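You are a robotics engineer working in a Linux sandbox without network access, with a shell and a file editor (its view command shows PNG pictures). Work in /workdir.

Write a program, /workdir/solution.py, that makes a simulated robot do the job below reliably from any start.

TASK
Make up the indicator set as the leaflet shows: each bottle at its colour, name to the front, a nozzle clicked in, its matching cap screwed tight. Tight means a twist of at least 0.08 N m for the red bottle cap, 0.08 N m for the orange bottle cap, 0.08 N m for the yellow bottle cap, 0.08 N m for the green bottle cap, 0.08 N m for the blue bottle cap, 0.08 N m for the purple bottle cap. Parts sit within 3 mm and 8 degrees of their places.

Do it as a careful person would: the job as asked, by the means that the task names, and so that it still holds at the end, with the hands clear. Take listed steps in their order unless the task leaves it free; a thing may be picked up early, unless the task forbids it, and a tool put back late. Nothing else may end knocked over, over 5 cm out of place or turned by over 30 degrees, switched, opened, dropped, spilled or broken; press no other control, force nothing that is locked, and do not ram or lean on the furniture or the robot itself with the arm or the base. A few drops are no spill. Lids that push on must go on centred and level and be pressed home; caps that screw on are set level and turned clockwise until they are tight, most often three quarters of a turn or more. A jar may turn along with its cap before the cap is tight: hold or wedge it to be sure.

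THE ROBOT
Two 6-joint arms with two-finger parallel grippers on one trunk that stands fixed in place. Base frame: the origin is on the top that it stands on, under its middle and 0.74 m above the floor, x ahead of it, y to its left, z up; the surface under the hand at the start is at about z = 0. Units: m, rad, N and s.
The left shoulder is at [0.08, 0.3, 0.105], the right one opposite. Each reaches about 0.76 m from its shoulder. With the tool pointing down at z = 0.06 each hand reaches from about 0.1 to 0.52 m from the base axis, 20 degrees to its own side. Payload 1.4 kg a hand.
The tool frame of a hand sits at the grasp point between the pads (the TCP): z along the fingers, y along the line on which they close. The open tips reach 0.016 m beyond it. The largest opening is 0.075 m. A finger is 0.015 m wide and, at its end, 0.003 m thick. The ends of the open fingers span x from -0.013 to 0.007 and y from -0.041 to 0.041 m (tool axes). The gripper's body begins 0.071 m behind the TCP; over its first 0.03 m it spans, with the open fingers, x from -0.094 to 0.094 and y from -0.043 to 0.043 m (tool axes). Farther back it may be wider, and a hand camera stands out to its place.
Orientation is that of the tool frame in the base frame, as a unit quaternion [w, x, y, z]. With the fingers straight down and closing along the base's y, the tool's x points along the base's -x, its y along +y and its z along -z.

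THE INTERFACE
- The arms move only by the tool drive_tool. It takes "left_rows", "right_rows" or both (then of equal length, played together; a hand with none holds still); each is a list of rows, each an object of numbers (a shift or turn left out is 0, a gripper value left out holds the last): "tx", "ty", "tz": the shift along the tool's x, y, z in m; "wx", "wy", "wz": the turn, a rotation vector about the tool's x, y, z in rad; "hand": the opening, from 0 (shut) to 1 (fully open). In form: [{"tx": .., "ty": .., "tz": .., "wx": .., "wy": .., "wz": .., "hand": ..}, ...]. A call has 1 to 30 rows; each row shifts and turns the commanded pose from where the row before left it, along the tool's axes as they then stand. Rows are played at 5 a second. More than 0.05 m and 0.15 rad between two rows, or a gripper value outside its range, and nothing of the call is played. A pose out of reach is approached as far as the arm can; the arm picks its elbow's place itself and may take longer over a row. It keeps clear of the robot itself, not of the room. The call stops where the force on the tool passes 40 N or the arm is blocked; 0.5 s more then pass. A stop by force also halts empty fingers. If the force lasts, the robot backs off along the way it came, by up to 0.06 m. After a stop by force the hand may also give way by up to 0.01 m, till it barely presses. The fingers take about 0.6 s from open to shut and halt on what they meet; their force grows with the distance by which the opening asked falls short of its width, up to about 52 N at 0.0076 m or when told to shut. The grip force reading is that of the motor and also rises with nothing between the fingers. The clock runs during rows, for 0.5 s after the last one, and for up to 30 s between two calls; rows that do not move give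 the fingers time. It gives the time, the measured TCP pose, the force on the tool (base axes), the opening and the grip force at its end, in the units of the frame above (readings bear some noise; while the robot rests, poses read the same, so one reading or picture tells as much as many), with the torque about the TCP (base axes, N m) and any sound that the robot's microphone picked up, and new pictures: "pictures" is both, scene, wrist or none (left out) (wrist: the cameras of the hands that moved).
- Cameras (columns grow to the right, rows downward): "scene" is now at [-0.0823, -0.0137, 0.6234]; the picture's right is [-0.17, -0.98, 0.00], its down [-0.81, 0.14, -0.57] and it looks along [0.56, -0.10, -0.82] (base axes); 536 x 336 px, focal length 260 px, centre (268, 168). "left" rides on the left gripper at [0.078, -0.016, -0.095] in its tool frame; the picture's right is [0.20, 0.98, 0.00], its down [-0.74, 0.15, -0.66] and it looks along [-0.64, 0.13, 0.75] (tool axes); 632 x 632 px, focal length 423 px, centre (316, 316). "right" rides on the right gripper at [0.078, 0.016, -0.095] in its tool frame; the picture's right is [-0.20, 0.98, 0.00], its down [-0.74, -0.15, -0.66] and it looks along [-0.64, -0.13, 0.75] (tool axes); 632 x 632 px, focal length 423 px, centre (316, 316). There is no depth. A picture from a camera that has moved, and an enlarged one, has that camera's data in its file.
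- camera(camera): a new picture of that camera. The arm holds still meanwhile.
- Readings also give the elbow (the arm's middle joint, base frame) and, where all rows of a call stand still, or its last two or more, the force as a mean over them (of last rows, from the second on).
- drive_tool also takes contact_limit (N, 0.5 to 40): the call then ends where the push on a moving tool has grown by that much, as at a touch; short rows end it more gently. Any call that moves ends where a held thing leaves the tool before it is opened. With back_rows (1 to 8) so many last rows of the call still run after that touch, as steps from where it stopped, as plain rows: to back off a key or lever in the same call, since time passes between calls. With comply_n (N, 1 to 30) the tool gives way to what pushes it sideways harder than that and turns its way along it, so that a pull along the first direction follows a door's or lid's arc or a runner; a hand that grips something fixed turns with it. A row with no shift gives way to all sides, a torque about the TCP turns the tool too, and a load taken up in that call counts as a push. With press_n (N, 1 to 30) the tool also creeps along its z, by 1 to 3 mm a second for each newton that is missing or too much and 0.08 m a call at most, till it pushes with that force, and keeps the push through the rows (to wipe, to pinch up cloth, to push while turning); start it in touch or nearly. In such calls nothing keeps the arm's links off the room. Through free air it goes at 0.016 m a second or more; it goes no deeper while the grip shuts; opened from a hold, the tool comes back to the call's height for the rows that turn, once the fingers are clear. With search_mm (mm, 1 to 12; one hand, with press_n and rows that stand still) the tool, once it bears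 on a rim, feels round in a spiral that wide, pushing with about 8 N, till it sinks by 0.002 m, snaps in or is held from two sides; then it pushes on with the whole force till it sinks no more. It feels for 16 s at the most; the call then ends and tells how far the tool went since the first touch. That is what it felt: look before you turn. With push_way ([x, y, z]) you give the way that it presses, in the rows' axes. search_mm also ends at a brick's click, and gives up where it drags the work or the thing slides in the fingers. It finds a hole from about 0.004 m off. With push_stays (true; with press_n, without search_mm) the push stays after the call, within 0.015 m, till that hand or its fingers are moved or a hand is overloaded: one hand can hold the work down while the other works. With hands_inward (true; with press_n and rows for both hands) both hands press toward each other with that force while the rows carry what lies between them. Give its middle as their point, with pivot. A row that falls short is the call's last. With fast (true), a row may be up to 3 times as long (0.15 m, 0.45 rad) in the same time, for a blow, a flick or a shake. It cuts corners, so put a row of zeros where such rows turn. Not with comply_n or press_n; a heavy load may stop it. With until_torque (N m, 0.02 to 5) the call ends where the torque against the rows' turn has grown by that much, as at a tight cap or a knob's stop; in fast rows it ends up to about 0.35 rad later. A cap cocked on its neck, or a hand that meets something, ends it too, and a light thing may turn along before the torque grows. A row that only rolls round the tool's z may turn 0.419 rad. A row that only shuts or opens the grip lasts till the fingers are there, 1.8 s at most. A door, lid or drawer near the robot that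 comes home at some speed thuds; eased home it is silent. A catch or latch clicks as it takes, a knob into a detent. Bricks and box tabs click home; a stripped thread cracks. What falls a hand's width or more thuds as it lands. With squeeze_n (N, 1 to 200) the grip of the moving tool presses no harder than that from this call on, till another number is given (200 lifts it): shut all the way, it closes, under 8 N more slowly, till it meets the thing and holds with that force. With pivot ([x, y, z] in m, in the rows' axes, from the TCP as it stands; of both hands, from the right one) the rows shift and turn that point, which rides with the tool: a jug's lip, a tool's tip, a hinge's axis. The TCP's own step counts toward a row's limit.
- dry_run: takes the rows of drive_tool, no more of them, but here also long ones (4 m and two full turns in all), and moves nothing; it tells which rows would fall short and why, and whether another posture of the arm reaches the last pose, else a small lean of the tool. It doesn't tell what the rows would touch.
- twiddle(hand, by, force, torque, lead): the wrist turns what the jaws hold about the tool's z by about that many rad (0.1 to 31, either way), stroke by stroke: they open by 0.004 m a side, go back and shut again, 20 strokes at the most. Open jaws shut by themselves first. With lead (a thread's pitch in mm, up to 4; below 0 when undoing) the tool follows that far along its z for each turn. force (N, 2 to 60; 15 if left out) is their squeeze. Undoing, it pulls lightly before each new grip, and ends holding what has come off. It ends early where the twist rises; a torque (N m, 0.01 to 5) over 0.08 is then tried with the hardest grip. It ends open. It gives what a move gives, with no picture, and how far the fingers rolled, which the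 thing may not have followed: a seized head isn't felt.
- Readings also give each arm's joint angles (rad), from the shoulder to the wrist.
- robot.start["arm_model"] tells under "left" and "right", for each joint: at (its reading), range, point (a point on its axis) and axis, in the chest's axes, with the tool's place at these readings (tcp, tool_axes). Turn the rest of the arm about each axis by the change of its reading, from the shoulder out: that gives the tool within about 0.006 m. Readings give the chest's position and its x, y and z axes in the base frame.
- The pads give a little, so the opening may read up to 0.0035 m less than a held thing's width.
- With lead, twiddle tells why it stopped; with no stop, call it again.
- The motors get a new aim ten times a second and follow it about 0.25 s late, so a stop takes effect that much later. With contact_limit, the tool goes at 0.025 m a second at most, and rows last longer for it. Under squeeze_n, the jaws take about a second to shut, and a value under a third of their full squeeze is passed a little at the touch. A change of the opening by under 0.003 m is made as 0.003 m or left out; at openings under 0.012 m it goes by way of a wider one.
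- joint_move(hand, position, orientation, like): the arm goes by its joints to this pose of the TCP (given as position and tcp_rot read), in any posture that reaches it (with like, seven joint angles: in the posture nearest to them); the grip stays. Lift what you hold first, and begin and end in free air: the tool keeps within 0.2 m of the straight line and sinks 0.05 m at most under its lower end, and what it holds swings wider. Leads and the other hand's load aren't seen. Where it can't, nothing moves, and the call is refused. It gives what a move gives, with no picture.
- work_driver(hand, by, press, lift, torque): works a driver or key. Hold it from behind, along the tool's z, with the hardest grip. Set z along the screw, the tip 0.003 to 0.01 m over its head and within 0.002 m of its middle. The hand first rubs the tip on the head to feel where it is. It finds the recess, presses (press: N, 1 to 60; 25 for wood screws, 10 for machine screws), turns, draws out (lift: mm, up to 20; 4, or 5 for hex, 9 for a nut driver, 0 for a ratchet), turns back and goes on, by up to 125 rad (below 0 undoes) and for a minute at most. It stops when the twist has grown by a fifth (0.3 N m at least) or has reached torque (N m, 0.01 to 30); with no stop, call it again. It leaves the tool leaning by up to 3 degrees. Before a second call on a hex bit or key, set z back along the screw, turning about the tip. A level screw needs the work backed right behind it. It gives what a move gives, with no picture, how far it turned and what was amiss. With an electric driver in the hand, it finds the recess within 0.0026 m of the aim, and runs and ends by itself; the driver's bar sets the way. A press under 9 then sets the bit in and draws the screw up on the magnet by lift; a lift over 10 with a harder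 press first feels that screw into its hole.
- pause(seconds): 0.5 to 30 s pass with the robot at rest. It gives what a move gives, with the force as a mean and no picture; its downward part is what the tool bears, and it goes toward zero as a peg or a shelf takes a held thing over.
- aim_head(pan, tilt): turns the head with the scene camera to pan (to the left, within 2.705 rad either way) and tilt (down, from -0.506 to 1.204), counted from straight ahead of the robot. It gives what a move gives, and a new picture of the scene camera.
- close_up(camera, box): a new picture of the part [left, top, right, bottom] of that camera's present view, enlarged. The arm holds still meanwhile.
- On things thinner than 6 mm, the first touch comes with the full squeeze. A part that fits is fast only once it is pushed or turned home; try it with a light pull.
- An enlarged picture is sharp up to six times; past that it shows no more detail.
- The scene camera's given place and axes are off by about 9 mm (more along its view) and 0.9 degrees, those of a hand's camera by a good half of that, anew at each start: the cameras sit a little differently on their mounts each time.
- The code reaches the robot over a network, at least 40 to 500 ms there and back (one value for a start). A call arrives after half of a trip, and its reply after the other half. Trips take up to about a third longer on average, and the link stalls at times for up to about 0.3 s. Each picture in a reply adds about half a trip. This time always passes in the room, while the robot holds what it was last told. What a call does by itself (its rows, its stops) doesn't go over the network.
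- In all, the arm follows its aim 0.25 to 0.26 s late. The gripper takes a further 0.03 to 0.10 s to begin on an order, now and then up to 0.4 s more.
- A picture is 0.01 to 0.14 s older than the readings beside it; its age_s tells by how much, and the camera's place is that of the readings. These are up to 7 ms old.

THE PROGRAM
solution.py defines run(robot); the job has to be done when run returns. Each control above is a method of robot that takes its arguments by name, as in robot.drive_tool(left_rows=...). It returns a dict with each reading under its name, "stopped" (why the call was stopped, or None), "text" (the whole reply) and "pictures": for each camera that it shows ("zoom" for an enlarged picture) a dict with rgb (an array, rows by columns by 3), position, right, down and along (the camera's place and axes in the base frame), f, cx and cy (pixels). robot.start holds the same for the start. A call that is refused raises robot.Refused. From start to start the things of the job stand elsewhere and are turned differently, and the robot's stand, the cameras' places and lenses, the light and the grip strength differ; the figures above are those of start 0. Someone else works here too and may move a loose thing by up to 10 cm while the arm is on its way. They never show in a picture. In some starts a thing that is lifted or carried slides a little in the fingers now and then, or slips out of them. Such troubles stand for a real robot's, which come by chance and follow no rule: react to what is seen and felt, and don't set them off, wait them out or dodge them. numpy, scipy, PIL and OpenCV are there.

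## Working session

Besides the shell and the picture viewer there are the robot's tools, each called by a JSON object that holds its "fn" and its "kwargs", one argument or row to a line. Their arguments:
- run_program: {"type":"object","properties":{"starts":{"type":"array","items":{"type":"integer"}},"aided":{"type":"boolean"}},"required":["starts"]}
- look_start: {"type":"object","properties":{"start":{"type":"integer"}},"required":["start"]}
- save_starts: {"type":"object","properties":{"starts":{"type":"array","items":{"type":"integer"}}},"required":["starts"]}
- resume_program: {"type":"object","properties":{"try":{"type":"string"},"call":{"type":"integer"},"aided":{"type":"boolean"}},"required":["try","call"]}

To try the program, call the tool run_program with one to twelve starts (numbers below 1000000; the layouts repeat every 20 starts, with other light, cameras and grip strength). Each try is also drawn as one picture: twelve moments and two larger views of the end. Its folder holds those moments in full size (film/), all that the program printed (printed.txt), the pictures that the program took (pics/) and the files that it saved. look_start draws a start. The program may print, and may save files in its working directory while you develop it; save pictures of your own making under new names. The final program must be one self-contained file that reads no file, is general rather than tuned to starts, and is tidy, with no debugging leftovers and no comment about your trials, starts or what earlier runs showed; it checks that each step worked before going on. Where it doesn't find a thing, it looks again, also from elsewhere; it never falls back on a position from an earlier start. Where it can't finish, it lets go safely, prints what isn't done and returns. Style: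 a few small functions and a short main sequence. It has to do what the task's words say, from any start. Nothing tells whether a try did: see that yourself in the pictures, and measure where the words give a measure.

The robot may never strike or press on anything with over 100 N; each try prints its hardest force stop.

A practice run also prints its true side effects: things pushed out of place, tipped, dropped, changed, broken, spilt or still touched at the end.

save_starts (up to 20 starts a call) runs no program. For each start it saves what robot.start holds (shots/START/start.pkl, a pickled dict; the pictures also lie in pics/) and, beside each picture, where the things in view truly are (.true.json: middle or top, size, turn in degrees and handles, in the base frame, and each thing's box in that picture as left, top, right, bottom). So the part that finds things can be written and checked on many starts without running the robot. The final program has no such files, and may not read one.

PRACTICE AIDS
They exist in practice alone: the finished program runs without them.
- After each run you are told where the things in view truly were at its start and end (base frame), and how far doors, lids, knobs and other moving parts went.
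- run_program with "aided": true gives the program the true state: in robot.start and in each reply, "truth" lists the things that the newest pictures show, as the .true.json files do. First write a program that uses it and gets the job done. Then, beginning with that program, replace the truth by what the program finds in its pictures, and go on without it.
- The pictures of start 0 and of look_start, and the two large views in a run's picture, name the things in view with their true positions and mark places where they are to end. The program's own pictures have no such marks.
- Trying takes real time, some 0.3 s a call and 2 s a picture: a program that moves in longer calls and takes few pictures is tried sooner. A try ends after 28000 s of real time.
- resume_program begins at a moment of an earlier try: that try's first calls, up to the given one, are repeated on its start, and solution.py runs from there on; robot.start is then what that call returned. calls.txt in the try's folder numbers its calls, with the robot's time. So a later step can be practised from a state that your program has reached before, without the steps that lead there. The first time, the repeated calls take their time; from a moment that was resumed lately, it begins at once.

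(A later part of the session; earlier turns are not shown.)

{"fn": "run_program", "kwargs": {
  "starts": [172,173,174,175,176,177,178,179,180,181,182,183]
}}

```text
start 172: the program ran to its end; ended at 1309 s after 708 calls; force stops 0; side effects: none; picture: runs/057_start172/film.png
truly, at the start (base frame, m): red dropper bottle middle [0.404, 0.21, 0.038], turned -89.0 degrees; orange dropper bottle middle [0.2, 0.198, 0.038], turned 7.0 degrees; yellow dropper bottle middle [0.397, 0.268, 0.038], turned -139.0 degrees; green dropper bottle middle [0.305, 0.368, 0.038], turned -55.0 degrees; blue dropper bottle middle [0.298, 0.155, 0.038], turned 10.0 degrees; purple dropper bottle middle [0.177, 0.281, 0.038], turned -86.0 degrees; orange bottle cap middle [0.417, -0.28, 0.02], turned -113.0 degrees; yellow bottle cap middle [0.369, -0.226, 0.02], turned -128.0 degrees; blue bottle cap middle [0.268, -0.345, 0.02], turned -89.0 degrees; purple bottle cap middle [0.321, -0.364, 0.02], turned -74.0 degrees; leaflet middle [0.556, -0.169, 0.133], turned -91.0 degrees; nozzle block middle [0.376, -0.023, 0.008], turned -107.0 degrees
truly, at the end (base frame, m): red dropper bottle middle [0.23, 0.083, 0.043], turned -91.0 degrees; orange dropper bottle middle [0.23, 0.025, 0.043], turned -89.0 degrees; yellow dropper bottle middle [0.23, -0.033, 0.043], turned -88.0 degrees; green dropper bottle middle [0.23, -0.091, 0.043], turned -89.0 degrees; blue dropper bottle middle [0.23, -0.149, 0.043], turned -88.0 degrees; purple dropper bottle middle [0.23, -0.207, 0.043], turned -88.0 degrees; red bottle cap middle [0.23, 0.083, 0.089], turned 4.0 degrees; orange bottle cap middle [0.23, 0.025, 0.089], turned -111.0 degrees; dropper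 nozzle middle [0.23, -0.033, 0.089], turned -101.0 degrees; yellow bottle cap middle [0.23, -0.033, 0.089], turned -136.0 degrees; green bottle cap middle [0.23, -0.091, 0.089], turned -81.0 degrees; blue bottle cap middle [0.23, -0.149, 0.089], turned -56.0 degrees; purple bottle cap middle [0.23, -0.207, 0.089], turned -45.0 degrees; leaflet middle [0.556, -0.169, 0.133], turned -91.0 degrees; nozzle block middle [0.371, -0.023, 0.008], turned -107.0 degrees
The indicator set is made up.

start 173: the program ran to its end; ended at 1798 s after 838 calls; force stops 0; side effects: none; picture: runs/057_start173/film.png
truly, at the start (base frame, m): red dropper bottle middle [0.271, 0.19, 0.038], turned -97.0 degrees; orange dropper bottle middle [0.208, 0.175, 0.038], turned 11.0 degrees; yellow dropper bottle middle [0.5, 0.331, 0.038], turned -123.0 degrees; green dropper bottle middle [0.349, 0.367, 0.038], turned 155.0 degrees; blue dropper bottle middle [0.46, 0.198, 0.038], turned -108.0 degrees; purple dropper bottle middle [0.391, 0.209, 0.038], turned -62.0 degrees; dropper nozzle middle [0.412, 0.137, 0.008], turned 51.0 degrees; red bottle cap middle [0.238, -0.333, 0.02], turned -65.0 degrees; dropper nozzle middle [0.353, -0.036, 0.024], turned -94.0 degrees; orange bottle cap middle [0.478, -0.366, 0.02], turned -95.0 degrees; dropper nozzle middle [0.35, -0.081, 0.024], turned -94.0 degrees; yellow bottle cap middle [0.439, -0.216, 0.013], turned -92.0 degrees; dropper nozzle middle [0.347, -0.126, 0.024], turned -94.0 degrees; green bottle cap middle [0.41, -0.366, 0.013], turned -31.0 degrees; dropper nozzle middle [0.344, -0.171, 0.024], turned -94.0 degrees; blue bottle cap middle [0.362, -0.429, 0.02], turned -85.0 degrees
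truly, at the end (base frame, m): red dropper bottle middle [0.28, 0.083, 0.043], turned -88.0 degrees; orange dropper bottle middle [0.28, 0.025, 0.043], turned -90.0 degrees; yellow dropper bottle middle [0.28, -0.033, 0.043], turned -89.0 degrees; green dropper bottle middle [0.28, -0.091, 0.043], turned -88.0 degrees; blue dropper bottle middle [0.28, -0.149, 0.043], turned -89.0 degrees; purple dropper bottle middle [0.28, -0.207, 0.043], turned -88.0 degrees; dropper nozzle middle [0.28, 0.025, 0.088], turned 46.0 degrees; red bottle cap middle [0.28, 0.083, 0.089], turned 29.0 degrees; orange bottle cap middle [0.28, 0.025, 0.089], turned -52.0 degrees; yellow bottle cap middle [0.28, -0.033, 0.089], turned 132.0 degrees; green bottle cap middle [0.28, -0.091, 0.089], turned 176.0 degrees; blue bottle cap middle [0.28, -0.149, 0.089], turned -42.0 degrees; purple bottle cap middle [0.28, -0.207, 0.089], turned -58.0 degrees; nozzle block middle [0.398, -0.115, 0.008], turned -113.0 degrees; leaflet middle [0.606, -0.07, 0.133], turned -88.0 degrees
The indicator set is made up.

start 174: the program ran to its end; ended at 1679 s after 751 calls; force stops 0; side effects: none; picture: runs/057_start174/film.png
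truly, at the start (base frame, m): red dropper bottle middle [0.469, 0.277, 0.038], turned -59.0 degrees; orange dropper bottle middle [0.28, 0.16, 0.038], turned -103.0 degrees; yellow dropper bottle middle [0.398, 0.251, 0.038], turned -93.0 degrees; green dropper bottle middle [0.178, 0.228, 0.038], turned -91.0 degrees; blue dropper bottle middle [0.383, 0.162, 0.038], turned -10.0 degrees; purple dropper bottle middle [0.281, 0.22, 0.038], turned 70.0 degrees; orange bottle cap middle [0.48, -0.315, 0.02], turned -67.0 degrees; yellow bottle cap middle [0.198, -0.299, 0.02], turned -97.0 degrees; green bottle cap middle [0.411, -0.366, 0.013], turned 177.0 degrees; dropper nozzle middle [0.391, -0.155, 0.024], turned -77.0 degrees; blue bottle cap middle [0.354, -0.324, 0.02], turned -80.0 degrees; dropper nozzle middle [0.395, -0.269, 0.008], turned 143.0 degrees; purple bottle cap middle [0.264, -0.365, 0.02], turned -119.0 degrees; nozzle block middle [0.375, -0.09, 0.008], turned -77.0 degrees; leaflet middle [0.578, -0.029, 0.133], turned -81.0 degrees
truly, at the end (base frame, m): red dropper bottle middle [0.28, 0.083, 0.043], turned -89.0 degrees; orange dropper bottle middle [0.28, 0.025, 0.043], turned -88.0 degrees; yellow dropper bottle middle [0.28, -0.033, 0.043], turned -88.0 degrees; green dropper bottle middle [0.28, -0.091, 0.043], turned -88.0 degrees; blue dropper bottle middle [0.28, -0.149, 0.043], turned -89.0 degrees; purple dropper bottle middle [0.28, -0.207, 0.043], turned -90.0 degrees; red bottle cap middle [0.28, 0.083, 0.089], turned 16.0 degrees; orange bottle cap middle [0.28, 0.025, 0.089], turned -6.0 degrees; yellow bottle cap middle [0.28, -0.033, 0.089], turned -172.0 degrees; green bottle cap middle [0.28, -0.091, 0.089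], turned 153.0 degrees; blue bottle cap middle [0.28, -0.149, 0.089], turned -65.0 degrees; dropper nozzle middle [0.28, -0.033, 0.089], turned -140.0 degrees; purple bottle cap middle [0.28, -0.207, 0.089], turned -88.0 degrees; nozzle block middle [0.372, -0.091, 0.008], turned -77.0 degrees; leaflet middle [0.578, -0.029, 0.133], turned -81.0 degrees
The indicator set is made up.

start 175: the program ran to its end; ended at 2007 s after 896 calls; force stops 0; side effects: none; picture: runs/057_start175/film.png
truly, at the start (base frame, m): red dropper bottle middle [0.454, 0.335, 0.038], turned -81.0 degrees; orange dropper bottle middle [0.324, 0.248, 0.038], turned -71.0 degrees; yellow dropper bottle middle [0.387, 0.335, 0.038], turned -60.0 degrees; green dropper bottle middle [0.217, 0.327, 0.038], turned -89.0 degrees; blue dropper bottle middle [0.391, 0.263, 0.038], turned -124.0 degrees; purple dropper bottle middle [0.265, 0.231, 0.038], turned -107.0 degrees; dropper nozzle middle [0.391, 0.17, 0.008], turned -111.0 degrees; orange bottle cap middle [0.499, -0.269, 0.02], turned -85.0 degrees; yellow bottle cap middle [0.251, -0.292, 0.02], turned -75.0 degrees; green bottle cap middle [0.443, -0.406, 0.013], turned 47.0 degrees; blue bottle cap middle [0.31, -0.296, 0.02], turned -72.0 degrees; purple bottle cap middle [0.395, -0.314, 0.02], turned -91.0 degrees; leaflet middle [0.561, 0.042, 0.133], turned -98.0 degrees; nozzle block middle [0.369, -0.004, 0.008], turned -90.0 degrees; blue test lead middle [0.25, -0.684, 0.003]
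truly, at the end (base frame, m): red dropper bottle middle [0.28, 0.133, 0.043], turned -88.0 degrees; orange dropper bottle middle [0.28, 0.075, 0.043], turned -89.0 degrees; yellow dropper bottle middle [0.28, 0.017, 0.043], turned -89.0 degrees; green dropper bottle middle [0.28, -0.041, 0.043], turned -91.0 degrees; blue dropper bottle middle [0.28, -0.099, 0.043], turned -88.0 degrees; purple dropper bottle middle [0.28, -0.157, 0.043], turned -88.0 degrees; red bottle cap middle [0.28, 0.133, 0.089], turned -59.0 degrees; orange bottle cap middle [0.28, 0.075, 0.089], turned 18.0 degrees; yellow bottle cap middle [0.28, 0.017, 0.089], turned -14.0 degrees; green bottle cap middle [0.28, -0.041, 0.089], turned 138.0 degrees; blue bottle cap middle [0.28, -0.099, 0.089], turned -40.0 degrees; purple bottle cap middle [0.28, -0.157, 0.089], turned -108.0 degrees; nozzle block middle [0.369, -0.005, 0.008], turned -89.0 degrees; leaflet middle [0.561, 0.042, 0.133], turned -98.0 degrees
Trouble at green: the nozzle does not go into its place.
Trouble at red: the red cap cannot be taken to its place as it is held.
Trouble at orange: the orange cap has slipped out of the fingers.
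Trouble at green: the green cap cannot be got down to the table.
Trouble at orange: the orange cap cannot be taken to its place as it is held.
The indicator set is made up.

start 176: the program ran to its end; ended at 1722 s after 787 calls; force stops 0; side effects: none; picture: runs/057_start176/film.png
truly, at the start (base frame, m): red dropper bottle middle [0.368, 0.139, 0.038], turned -96.0 degrees; orange dropper bottle middle [0.262, 0.063, 0.038], turned -67.0 degrees; yellow dropper bottle middle [0.27, 0.297, 0.038], turned -95.0 degrees; green dropper bottle middle [0.128, 0.225, 0.038], turned -103.0 degrees; blue dropper bottle middle [0.353, 0.088, 0.038], turned 88.0 degrees; purple dropper bottle middle [0.229, 0.13, 0.038], turned 179.0 degrees; dropper nozzle middle [0.272, 0.0, 0.024], turned -91.0 degrees; orange bottle cap middle [0.325, -0.438, 0.02], turned -91.0 degrees; yellow bottle cap middle [0.217, -0.384, 0.02], turned -85.0 degrees; dropper nozzle middle [0.267, -0.18, 0.024], turned -91.0 degrees; dropper nozzle middle [0.266, -0.225, 0.024], turned -91.0 degrees; purple bottle cap middle [0.296, -0.332, 0.02], turned -94.0 degrees; leaflet middle [0.45, -0.185, 0.133], turned -87.0 degrees; nozzle block middle [0.269, -0.113, 0.008], turned -91.0 degrees
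truly, at the end (base frame, m): red dropper bottle middle [0.18, 0.033, 0.043], turned -88.0 degrees; orange dropper bottle middle [0.18, -0.025, 0.043], turned -88.0 degrees; yellow dropper bottle middle [0.18, -0.083, 0.043], turned -89.0 degrees; green dropper bottle middle [0.18, -0.141, 0.043], turned -88.0 degrees; blue dropper bottle middle [0.18, -0.199, 0.043], turned -88.0 degrees; purple dropper bottle middle [0.18, -0.257, 0.043], turned -90.0 degrees; red bottle cap middle [0.18, 0.033, 0.089], turned 30.0 degrees; dropper nozzle middle [0.18, -0.025, 0.089], turned -119.0 degrees; orange bottle cap middle [0.18, -0.025, 0.089], turned -59.0 degrees; yellow bottle cap middle [0.18, -0.083, 0.089], turned -34.0 degrees; green bottle cap middle [0.18, -0.141, 0.089], turned -164.0 degrees; blue bottle cap middle [0.18, -0.199, 0.089], turned -75.0 degrees; purple bottle cap middle [0.18, -0.257, 0.089], turned -79.0 degrees; leaflet middle [0.45, -0.185, 0.133], turned -87.0 degrees; nozzle block middle [0.265, -0.115, 0.008], turned -92.0 degrees
Trouble at green: the green bottle lies otherwise than it seemed.
Trouble at yellow: the yellow cap lies otherwise than it seemed.
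The indicator set is made up.

start 177: the program ran to its end; ended at 1427 s after 766 calls; force stops 0; side effects: none; picture: runs/057_start177/film.png
truly, at the start (base frame, m): red dropper bottle middle [0.349, 0.218, 0.038], turned -79.0 degrees; orange dropper bottle middle [0.258, 0.149, 0.038], turned -115.0 degrees; yellow dropper bottle middle [0.425, 0.298, 0.038], turned -78.0 degrees; green dropper bottle middle [0.171, 0.187, 0.038], turned -63.0 degrees; blue dropper bottle middle [0.363, 0.126, 0.038], turned 163.0 degrees; purple dropper bottle middle [0.276, 0.231, 0.038], turned -116.0 degrees; dropper nozzle middle [0.349, 0.075, 0.008], turned -11.0 degrees; red bottle cap middle [0.412, -0.399, 0.013], turned -157.0 degrees; dropper nozzle middle [0.314, -0.085, 0.024], turned -74.0 degrees; orange bottle cap middle [0.404, -0.456, 0.02], turned -75.0 degrees; yellow bottle cap middle [0.218, -0.348, 0.013], turned -7.0 degrees; dropper nozzle middle [0.338, -0.172, 0.024], turned -74.0 degrees; dropper nozzle middle [0.351, -0.215, 0.024], turned -74.0 degrees; blue bottle cap middle [0.203, -0.475, 0.013], turned -149.0 degrees; dropper nozzle middle [0.363, -0.259, 0.024], turned -74.0 degrees; purple bottle cap middle [0.29, -0.367, 0.02], turned -112.0 degrees
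truly, at the end (base frame, m): red dropper bottle middle [0.23, 0.033, 0.043], turned -90.0 degrees; orange dropper bottle middle [0.23, -0.025, 0.043], turned -89.0 degrees; yellow dropper bottle middle [0.23, -0.083, 0.043], turned -88.0 degrees; green dropper bottle middle [0.23, -0.141, 0.043], turned -88.0 degrees; blue dropper bottle middle [0.23, -0.199, 0.043], turned -89.0 degrees; purple dropper bottle middle [0.23, -0.257, 0.043], turned -89.0 degrees; red bottle cap middle [0.23, 0.033, 0.089], turned 0.0 degrees; orange bottle cap middle [0.23, -0.025, 0.089], turned -60.0 degrees; dropper nozzle middle [0.23, -0.083, 0.089], turned -59.0 degrees; yellow bottle cap middle [0.23, -0.083, 0.089], turned -134.0 degrees; green bottle cap middle [0.23, -0.141, 0.089], turned -77.0 degrees; blue bottle cap middle [0.23, -0.199, 0.089], turned -163.0 degrees; purple bottle cap middle [0.23, -0.257, 0.089], turned -156.0 degrees; nozzle block middle [0.357, -0.141, 0.008], turned -90.0 degrees; leaflet middle [0.52, -0.109, 0.133], turned -92.0 degrees
Trouble at orange: the nozzle lies otherwise than it seemed.
Trouble at yellow: the yellow cap lies otherwise than it seemed.
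The indicator set is made up.

start 178: the program ran to its end; ended at 2449 s after 1100 calls; force stops 0; side effects: none; picture: runs/057_start178/film.png
truly, at the start (base frame, m): red dropper bottle middle [0.35, 0.371, 0.038], turned -79.0 degrees; orange dropper bottle middle [0.157, 0.245, 0.038], turned -87.0 degrees; yellow dropper bottle middle [0.426, 0.452, 0.038], turned -59.0 degrees; blue dropper bottle middle [0.372, 0.264, 0.038], turned -110.0 degrees; purple dropper bottle middle [0.287, 0.318, 0.038], turned -60.0 degrees; dropper nozzle middle [0.366, 0.165, 0.024], turned -90.0 degrees; red bottle cap middle [0.285, -0.401, 0.02], turned -122.0 degrees; orange bottle cap middle [0.485, -0.148, 0.02], turned -99.0 degrees; yellow bottle cap middle [0.277, -0.221, 0.013], turned 160.0 degrees; green bottle cap middle [0.424, -0.314, 0.02], turned -96.0 degrees; blue bottle cap middle [0.335, -0.276, 0.02], turned -57.0 degrees; dropper nozzle middle [0.352, -0.12, 0.008], turned 92.0 degrees; purple bottle cap middle [0.352, -0.2, 0.02], turned -72.0 degrees; leaflet middle [0.541, 0.122, 0.133], turned -87.0 degrees; nozzle block middle [0.367, 0.053, 0.008], turned -90.0 degrees; blue test lead middle [0.2, -0.634, 0.003]
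truly, at the end (base frame, m): red dropper bottle middle [0.23, 0.167, 0.044], turned -90.0 degrees; orange dropper bottle middle [0.23, 0.124, 0.043], turned -90.0 degrees; yellow dropper bottle middle [0.23, 0.067, 0.043], turned -89.0 degrees; green dropper bottle middle [0.23, 0.009, 0.043], turned -89.0 degrees; blue dropper bottle middle [0.23, -0.049, 0.043], turned -91.0 degrees; purple dropper bottle middle [0.23, -0.107, 0.043], turned -89.0 degrees; dropper nozzle middle [0.241, 0.305, 0.016], turned -64.0 degrees; red bottle cap middle [0.285, -0.401, 0.02], turned -122.0 degrees; orange bottle cap middle [0.23, 0.124, 0.089], turned -14.0 degrees; yellow bottle cap middle [0.23, 0.067, 0.089], turned -71.0 degrees; green bottle cap middle [0.23, 0.009, 0.089], turned -112.0 degrees; blue bottle cap middle [0.23, -0.049, 0.089], turned -41.0 degrees; purple bottle cap middle [0.23, -0.107, 0.089], turned -75.0 degrees; nozzle block middle [0.364, 0.055, 0.008], turned -90.0 degrees; leaflet middle [0.541, 0.122, 0.133], turned -87.0 degrees; blue test lead middle [0.2, -0.634, 0.003]
Trouble at red: the nozzle is not in its place.
Trouble at red: the nozzle does not go into its place.
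Trouble at red: the nozzle does not go into its place.
Trouble at red: the nozzle does not go into its place.
Trouble at red: the nozzle does not go into its place.
Trouble at red: the nozzle does not go into its place.
Trouble at red: the nozzle does not go into its place.
Trouble at red: the nozzle does not go into its place.
Trouble at red: the nozzle does not go into its place.
Trouble at red: the nozzle does not go into its place.
Not done: red nozzle, red cap.

start 179: the program ran to its end; ended at 1529 s after 812 calls; force stops 0; side effects: none; picture: runs/057_start179/film.png
truly, at the start (base frame, m): red dropper bottle middle [0.322, 0.255, 0.038], turned -63.0 degrees; orange dropper bottle middle [0.212, 0.17, 0.038], turned -174.0 degrees; yellow dropper bottle middle [0.452, 0.304, 0.038], turned -76.0 degrees; green dropper bottle middle [0.375, 0.328, 0.038], turned -95.0 degrees; blue dropper bottle middle [0.285, 0.153, 0.038], turned -129.0 degrees; purple dropper bottle middle [0.213, 0.229, 0.038], turned 27.0 degrees; dropper nozzle middle [0.346, 0.111, 0.008], turned 149.0 degrees; dropper nozzle middle [0.318, -0.025, 0.024], turned -99.0 degrees; orange bottle cap middle [0.322, -0.368, 0.013], turned 45.0 degrees; dropper nozzle middle [0.311, -0.069, 0.024], turned -99.0 degrees; yellow bottle cap middle [0.26, -0.308, 0.013], turned -152.0 degrees; dropper nozzle middle [0.304, -0.114, 0.024], turned -99.0 degrees; dropper nozzle middle [0.297, -0.158, 0.024], turned -99.0 degrees; blue bottle cap middle [0.23, -0.371, 0.02], turned -71.0 degrees; dropper nozzle middle [0.276, -0.242, 0.007], turned -130.0 degrees; purple bottle cap middle [0.314, -0.311, 0.02], turned -105.0 degrees
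truly, at the end (base frame, m): red dropper bottle middle [0.23, 0.083, 0.043], turned -88.0 degrees; orange dropper bottle middle [0.23, 0.025, 0.043], turned -89.0 degrees; yellow dropper bottle middle [0.23, -0.033, 0.043], turned -88.0 degrees; green dropper bottle middle [0.23, -0.091, 0.043], turned -89.0 degrees; blue dropper bottle middle [0.23, -0.149, 0.043], turned -92.0 degrees; purple dropper bottle middle [0.23, -0.207, 0.043], turned -88.0 degrees; red bottle cap middle [0.23, 0.083, 0.089], turned -7.0 degrees; orange bottle cap middle [0.23, 0.025, 0.089], turned 105.0 degrees; dropper nozzle middle [0.23, -0.033, 0.089], turned -119.0 degrees; yellow bottle cap middle [0.23, -0.033, 0.089], turned -101.0 degrees; green bottle cap middle [0.23, -0.091, 0.089], turned -63.0 degrees; blue bottle cap middle [0.23, -0.149, 0.089], turned -26.0 degrees; purple bottle cap middle [0.23, -0.207, 0.089], turned -86.0 degrees; leaflet middle [0.518, -0.159, 0.133], turned -84.0 degrees; nozzle block middle [0.315, -0.067, 0.008], turned -101.0 degrees
The indicator set is made up.

start 180: the program ran to its end; ended at 1531 s after 794 calls; force stops 0; side effects: none; picture: runs/057_start180/film.png
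truly, at the start (base frame, m): red dropper bottle middle [0.351, 0.166, 0.038], turned -161.0 degrees; orange dropper bottle middle [0.151, 0.127, 0.038], turned -91.0 degrees; yellow dropper bottle middle [0.416, 0.215, 0.038], turned -77.0 degrees; green dropper bottle middle [0.165, 0.272, 0.038], turned -65.0 degrees; blue dropper bottle middle [0.467, 0.047, 0.038], turned -82.0 degrees; purple dropper bottle middle [0.284, 0.093, 0.038], turned -66.0 degrees; red bottle cap middle [0.176, -0.466, 0.02], turned -98.0 degrees; dropper nozzle middle [0.324, -0.323, 0.024], turned -93.0 degrees; purple bottle cap middle [0.369, -0.417, 0.013], turned 86.0 degrees; leaflet middle [0.516, -0.205, 0.133], turned -93.0 degrees; nozzle block middle [0.33, -0.21, 0.008], turned -93.0 degrees
truly, at the end (base frame, m): red dropper bottle middle [0.23, -0.017, 0.043], turned -88.0 degrees; orange dropper bottle middle [0.23, -0.075, 0.043], turned -91.0 degrees; yellow dropper bottle middle [0.23, -0.133, 0.043], turned -90.0 degrees; green dropper bottle middle [0.23, -0.191, 0.043], turned -91.0 degrees; blue dropper bottle middle [0.23, -0.249, 0.043], turned -88.0 degrees; purple dropper bottle middle [0.23, -0.307, 0.043], turned -88.0 degrees; dropper nozzle middle [0.23, -0.133, 0.089], turned -75.0 degrees; red bottle cap middle [0.23, -0.017, 0.089], turned -37.0 degrees; orange bottle cap middle [0.23, -0.075, 0.089], turned -34.0 degrees; yellow bottle cap middle [0.14, -0.32, 0.02], turned -95.0 degrees; green bottle cap middle [0.23, -0.191, 0.089], turned -68.0 degrees; blue bottle cap middle [0.23, -0.249, 0.089], turned -91.0 degrees; purple bottle cap middle [0.23, -0.307, 0.089], turned -117.0 degrees; nozzle block middle [0.325, -0.218, 0.008],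 turned -92.0 degrees; leaflet middle [0.516, -0.205, 0.133], turned -93.0 degrees
Trouble at orange: the nozzle does not go into its place.
Trouble at yellow: the right arm was stopped on its way.
Trouble at yellow: the right arm was stopped on its way.
Trouble at yellow: the right arm was stopped on its way.
Trouble at yellow: the right arm was stopped on its way.
Trouble at yellow: the right arm was stopped on its way.
Trouble at yellow: the right arm was stopped on its way.
Trouble at yellow: the right arm was stopped on its way.
Trouble at yellow: the right arm was stopped on its way.
Trouble at yellow: the right arm was stopped on its way.
Trouble at yellow: the right arm was stopped on its way.
Not done: yellow cap.

start 181: the program ran to its end; ended at 1427 s after 694 calls; force stops 0; side effects: none; picture: runs/057_start181/film.png
truly, at the start (base frame, m): red dropper bottle middle [0.52, 0.228, 0.038], turned -146.0 degrees; orange dropper bottle middle [0.287, 0.195, 0.038], turned -122.0 degrees; yellow dropper bottle middle [0.375, 0.367, 0.038], turned 67.0 degrees; green dropper bottle middle [0.276, 0.354, 0.038], turned -95.0 degrees; blue dropper bottle middle [0.376, 0.237, 0.038], turned -60.0 degrees; purple dropper bottle middle [0.294, 0.301, 0.038], turned -91.0 degrees; orange bottle cap middle [0.452, -0.351, 0.02], turned -98.0 degrees; yellow bottle cap middle [0.23, -0.255, 0.02], turned -106.0 degrees; green bottle cap middle [0.369, -0.459, 0.02], turned -65.0 degrees; blue bottle cap middle [0.316, -0.365, 0.02], turned -59.0 degrees; dropper nozzle middle [0.416, -0.227, 0.008], turned -43.0 degrees; purple bottle cap middle [0.276, -0.3, 0.02], turned -73.0 degrees; leaflet middle [0.569, -0.035, 0.133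], turned -94.0 degrees; nozzle block middle [0.402, -0.004, 0.008], turned -87.0 degrees
truly, at the end (base frame, m): red dropper bottle middle [0.28, 0.083, 0.043], turned -88.0 degrees; orange dropper bottle middle [0.28, 0.025, 0.043], turned -89.0 degrees; yellow dropper bottle middle [0.28, -0.033, 0.043], turned -91.0 degrees; green dropper bottle middle [0.28, -0.091, 0.043], turned -88.0 degrees; blue dropper bottle middle [0.28, -0.149, 0.043], turned -90.0 degrees; purple dropper bottle middle [0.28, -0.207, 0.043], turned -89.0 degrees; red bottle cap middle [0.28, 0.083, 0.089], turned -27.0 degrees; orange bottle cap middle [0.28, 0.025, 0.089], turned -38.0 degrees; dropper nozzle middle [0.28, -0.033, 0.089], turned -103.0 degrees; yellow bottle cap middle [0.28, -0.033, 0.089], turned 175.0 degrees; green bottle cap middle [0.28, -0.091, 0.089], turned -67.0 degrees; blue bottle cap middle [0.28, -0.149, 0.089], turned -29.0 degrees; purple bottle cap middle [0.28, -0.207, 0.089], turned -59.0 degrees; nozzle block middle [0.395, -0.008, 0.008], turned -87.0 degrees; leaflet middle [0.569, -0.035, 0.133], turned -94.0 degrees
The indicator set is made up.

start 182: the program ran to its end; ended at 1455 s after 688 calls; force stops 0; side effects: none; picture: runs/057_start182/film.png
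truly, at the start (base frame, m): red dropper bottle middle [0.528, 0.238, 0.038], turned -87.0 degrees; orange dropper bottle middle [0.265, 0.215, 0.038], turned -134.0 degrees; yellow dropper bottle middle [0.485, 0.334, 0.038], turned 31.0 degrees; green dropper bottle middle [0.311, 0.337, 0.038], turned -68.0 degrees; blue dropper bottle middle [0.409, 0.199, 0.038], turned -96.0 degrees; purple dropper bottle middle [0.199, 0.215, 0.038], turned 167.0 degrees; dropper nozzle middle [0.377, 0.083, 0.024], turned -98.0 degrees; dropper nozzle middle [0.371, 0.038, 0.024], turned -98.0 degrees; orange bottle cap middle [0.423, -0.381, 0.02], turned -61.0 degrees; dropper nozzle middle [0.364, -0.006, 0.024], turned -98.0 degrees; yellow bottle cap middle [0.21, -0.297, 0.02], turned -102.0 degrees; dropper nozzle middle [0.358, -0.051, 0.024], turned -98.0 degrees; dropper nozzle middle [0.352, -0.096, 0.024], turned -98.0 degrees; blue bottle cap middle [0.197, -0.35, 0.02], turned -74.0 degrees; dropper nozzle middle [0.329, -0.169, 0.008], turned -33.0 degrees; purple bottle cap middle [0.383, -0.272, 0.02], turned -56.0 degrees
truly, at the end (base frame, m): red dropper bottle middle [0.28, 0.083, 0.043], turned -89.0 degrees; orange dropper bottle middle [0.28, 0.025, 0.043], turned -88.0 degrees; yellow dropper bottle middle [0.28, -0.033, 0.043], turned -88.0 degrees; green dropper bottle middle [0.28, -0.091, 0.043], turned -88.0 degrees; blue dropper bottle middle [0.28, -0.149, 0.043], turned -90.0 degrees; purple dropper bottle middle [0.28, -0.207, 0.043], turned -88.0 degrees; red bottle cap middle [0.28, 0.083, 0.089], turned 153.0 degrees; orange bottle cap middle [0.28, 0.025, 0.089], turned 16.0 degrees; yellow bottle cap middle [0.28, -0.033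, 0.089], turned -98.0 degrees; green bottle cap middle [0.28, -0.091, 0.089], turned -35.0 degrees; blue bottle cap middle [0.28, -0.149, 0.089], turned 2.0 degrees; dropper nozzle middle [0.28, -0.033, 0.089], turned -96.0 degrees; purple bottle cap middle [0.28, -0.207, 0.089], turned -112.0 degrees; nozzle block middle [0.369, 0.005, 0.008], turned -98.0 degrees; leaflet middle [0.551, -0.07, 0.133], turned -93.0 degrees
The indicator set is made up.

start 183: the program ran to its end; ended at 1605 s after 814 calls; force stops 0; side effects: none; picture: runs/057_start183/film.png
truly, at the start (base frame, m): red dropper bottle middle [0.367, 0.215, 0.038], turned -99.0 degrees; orange dropper bottle middle [0.248, 0.148, 0.038], turned 143.0 degrees; yellow dropper bottle middle [0.451, 0.322, 0.038], turned -64.0 degrees; green dropper bottle middle [0.182, 0.239, 0.038], turned -88.0 degrees; blue dropper bottle middle [0.51, 0.08, 0.038], turned 134.0 degrees; purple dropper bottle middle [0.363, 0.109, 0.038], turned -68.0 degrees; orange bottle cap middle [0.392, -0.451, 0.013], turned 121.0 degrees; yellow bottle cap middle [0.232, -0.308, 0.02], turned -106.0 degrees; dropper nozzle middle [0.409, -0.176, 0.024], turned -91.0 degrees; green bottle cap middle [0.47, -0.506, 0.02], turned -116.0 degrees; dropper nozzle middle [0.409, -0.221, 0.024], turned -91.0 degrees; blue bottle cap middle [0.303, -0.41, 0.013], turned -173.0 degrees; dropper nozzle middle [0.408, -0.266, 0.024], turned -91.0 degrees; purple bottle cap middle [0.421, -0.343, 0.02], turned -115.0 degrees; leaflet middle [0.562, -0.238, 0.133], turned -87.0 degrees; nozzle block middle [0.41, -0.154, 0.008], turned -91.0 degrees
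truly, at the end (base frame, m): red dropper bottle middle [0.28, 0.033, 0.043], turned -88.0 degrees; orange dropper bottle middle [0.28, -0.025, 0.043], turned -89.0 degrees; yellow dropper bottle middle [0.28, -0.083, 0.043], turned -91.0 degrees; green dropper bottle middle [0.28, -0.141, 0.043], turned -88.0 degrees; blue dropper bottle middle [0.28, -0.199, 0.043], turned -88.0 degrees; purple dropper bottle middle [0.28, -0.257, 0.043], turned -88.0 degrees; red bottle cap middle [0.28, 0.033, 0.089], turned 29.0 degrees; orange bottle cap middle [0.28, -0.025, 0.089], turned -15.0 degrees; yellow bottle cap middle [0.28, -0.083, 0.089], turned -47.0 degrees; dropper nozzle middle [0.28, -0.025, 0.089], turned -57.0 degrees; green bottle cap middle [0.28, -0.141, 0.089], turned -11.0 degrees; blue bottle cap middle [0.28, -0.199, 0.089], turned -74.0 degrees; purple bottle cap middle [0.28, -0.257, 0.089], turned -39.0 degrees; nozzle block middle [0.402, -0.155, 0.008], turned -92.0 degrees; leaflet middle [0.562, -0.238, 0.133], turned -87.0 degrees
Trouble at blue: the nozzle lies otherwise than it seemed.
Trouble at blue: the nozzle does not go into its place.
Trouble at green: the fingers have met something on their way to the green cap.
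The indicator set is made up.
```

```bash
cd /workdir; cp solution.py /tmp/solution_057.py; cp -r src /tmp/src_057; grep -v "drive_tool$" runs/057_start178/calls.txt | tr '\n' ';'; echo; ls runs/057_start178/pics/*.png | sed 's/.*\///' | sort -n | tr '\n' ' '; echo; echo; ls runs/057_start180/pics/*.png | sed 's/.*\///' | sort -n | tail -30 | tr '\n' ' '; tail -90 runs/057_start180/calls.txt | awk '{printf "%s:%s ", $1,$2}'
```

```text
7 9.0 s close_up;8 11.3 s close_up;9 14.5 s close_up;10 16.2 s close_up;11 18.6 s close_up;12 20.8 s close_up;43 88.8 s close_up;44 90.8 s close_up;45 92.5 s close_up;46 94.1 s close_up;47 95.7 s close_up;48 97.5 s close_up;208 421.1 s close_up;261 561.1 s close_up;262 564.0 s close_up;263 566.3 s close_up;264 569.8 s close_up;415 886.3 s close_up;456 974.1 s close_up;497 1104.5 s close_up;538 1189.5 s close_up;576 1322.0 s close_up;883 1991.1 s close_up;930 2086.3 s close_up;974 2185.9 s close_up;1020 2278.3 s close_up;1058 2361.3 s close_up;1099 2448.1 s close_up;1100 2448.8 s close_up;
000_left.png 000_right.png 000_scene.png 003_left.png 007_right.png 008_zoom.png 009_zoom.png 011_zoom.png 012_zoom.png 013_zoom.png 015_zoom.png 018_right.png 020_right.png 023_right.png 026_right.png 028_right.png 031_right.png 033_right.png 038_left.png 040_left.png 043_left.png 046_left.png 048_left.png 051_left.png 054_left.png 056_zoom.png 057_zoom.png 059_zoom.png 060_zoom.png 061_zoom.png 062_zoom.png 065_left.png 068_left.png 070_left.png 074_left.png 077_left.png 079_left.png 082_left.png 084_left.png 087_left.png 090_left.png 092_left.png 096_right.png 098_right.png 101_right.png 103_right.png 107_left.png 116_left.png 127_left.png 130_left.png 139_left.png 148_left.png 151_left.png 164_left.png 174_left.png 177_left.png 184_left.png 197_left.png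 199_left.png 210_left.png 223_left.png 225_left.png 236_left.png 244_left.png 246_zoom.png 248_left.png 261_left.png 273_left.png 281_left.png 292_left.png 299_left.png 301_left.png 304_zoom.png 305_zoom.png 306_zoom.png 307_zoom.png 309_left.png 315_left.png 327_left.png 337_left.png 352_right.png 364_right.png 373_right.png 380_right.png 386_right.png 395_right.png 406_left.png 416_left.png 426_right.png 433_right.png 443_right.png 455_right.png 466_zoom.png 468_left.png 475_left.png 484_left.png 491_left.png 501_left.png 509_zoom.png 511_left.png 518_left.png 528_left.png 538_left.png 546_left.png 552_zoom.png 554_left.png 566_left.png 573_left.png 581_left.png 589_left.png 595_zoom.png 597_left.png 605_left.png 613_left.png 621_left.png 629_left.png 635_zoom.png 637_right.png 646_right.png 663_left.png 701_left.png 704_right.png 714_right.png 722_right.png 732_right.png 741_left.png 775_left.png 778_right.png 786_right.png 797_right.png 836_right.png 839_right.png 847_right.png 859_right.png 893_right.png 897_right.png 905_right.png 915_right.png 948_right.png 950_zoom.png 952_left.png 961_left.png 970_left.png 978_left.png 989_left.png 998_zoom.png 1000_left.png 1010_left.png 1019_left.png 1026_left.png 1036_left.png 1042_zoom.png 1045_left.png 1053_left.png 1062_left.png 1069_left.png 1081_left.png 1089_zoom.png 1091_left.png 1099_left.png 1108_left.png 1115_left.png 1122_left.png 1128_zoom.png 1130_left.png 1137_left.png 1145_left.png 1155_left.png 1164_left.png 1170_zoom.png 1171_zoom.png 

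455_zoom.png 457_right.png 467_right.png 483_right.png 494_right.png 507_right.png 549_right.png 552_right.png 562_right.png 572_right.png 606_right.png 612_right.png 623_right.png 631_right.png 640_right.png 647_right.png 657_right.png 667_right.png 701_right.png 704_right.png 715_right.png 724_right.png 759_right.png 762_right.png 775_right.png 782_right.png 790_right.png 803_right.png 834_right.png 857_zoom.png 705:1374.3 706:1375.1 707:1375.9 708:1376.7 709:1377.5 710:1379.7 711:1381.5 712:1383.8 713:1385.8 714:1386.6 715:1389.8 716:1391.5 717:1392.5 718:1393.9 719:1395.0 720:1398.3 721:1399.1 722:1403.3 723:1404.3 724:1405.1 725:1406.5 726:1408.3 727:1409.2 728:1411.0 729:1411.8 730:1413.2 731:1415.6 732:1416.4 733:1417.2 734:1418.0 735:1418.9 736:1419.7 737:1420.5 738:1422.5 739:1423.5 740:1424.8 741:1427.7 742:1428.5 743:1429.8 744:1433.0 745:1434.8 746:1440.5 747:1441.5 748:1447.4 749:1448.2 750:1449.8 751:1455.5 752:1456.5 753:1462.3 754:1463.2 755:1464.0 756:1465.4 757:1471.0 758:1472.5 759:1478.3 760:1479.1 761:1480.8 762:1486.6 763:1487.6 764:1492.8 765:1493.6 766:1494.5 767:1496.6 768:1497.7 769:1498.7 770:1499.6 771:1501.0 772:1501.9 773:1505.3 774:1509.3 775:1510.1 776:1512.0 777:1512.8 778:1514.2 779:1515.0 780:1516.4 781:1517.2 782:1518.5 783:1519.4 784:1520.7 785:1521.5 786:1522.8 787:1523.6 788:1524.8 789:1525.6 790:1526.9 791:1527.7 792:1529.9 793:1531.0 794:1531.1 
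```

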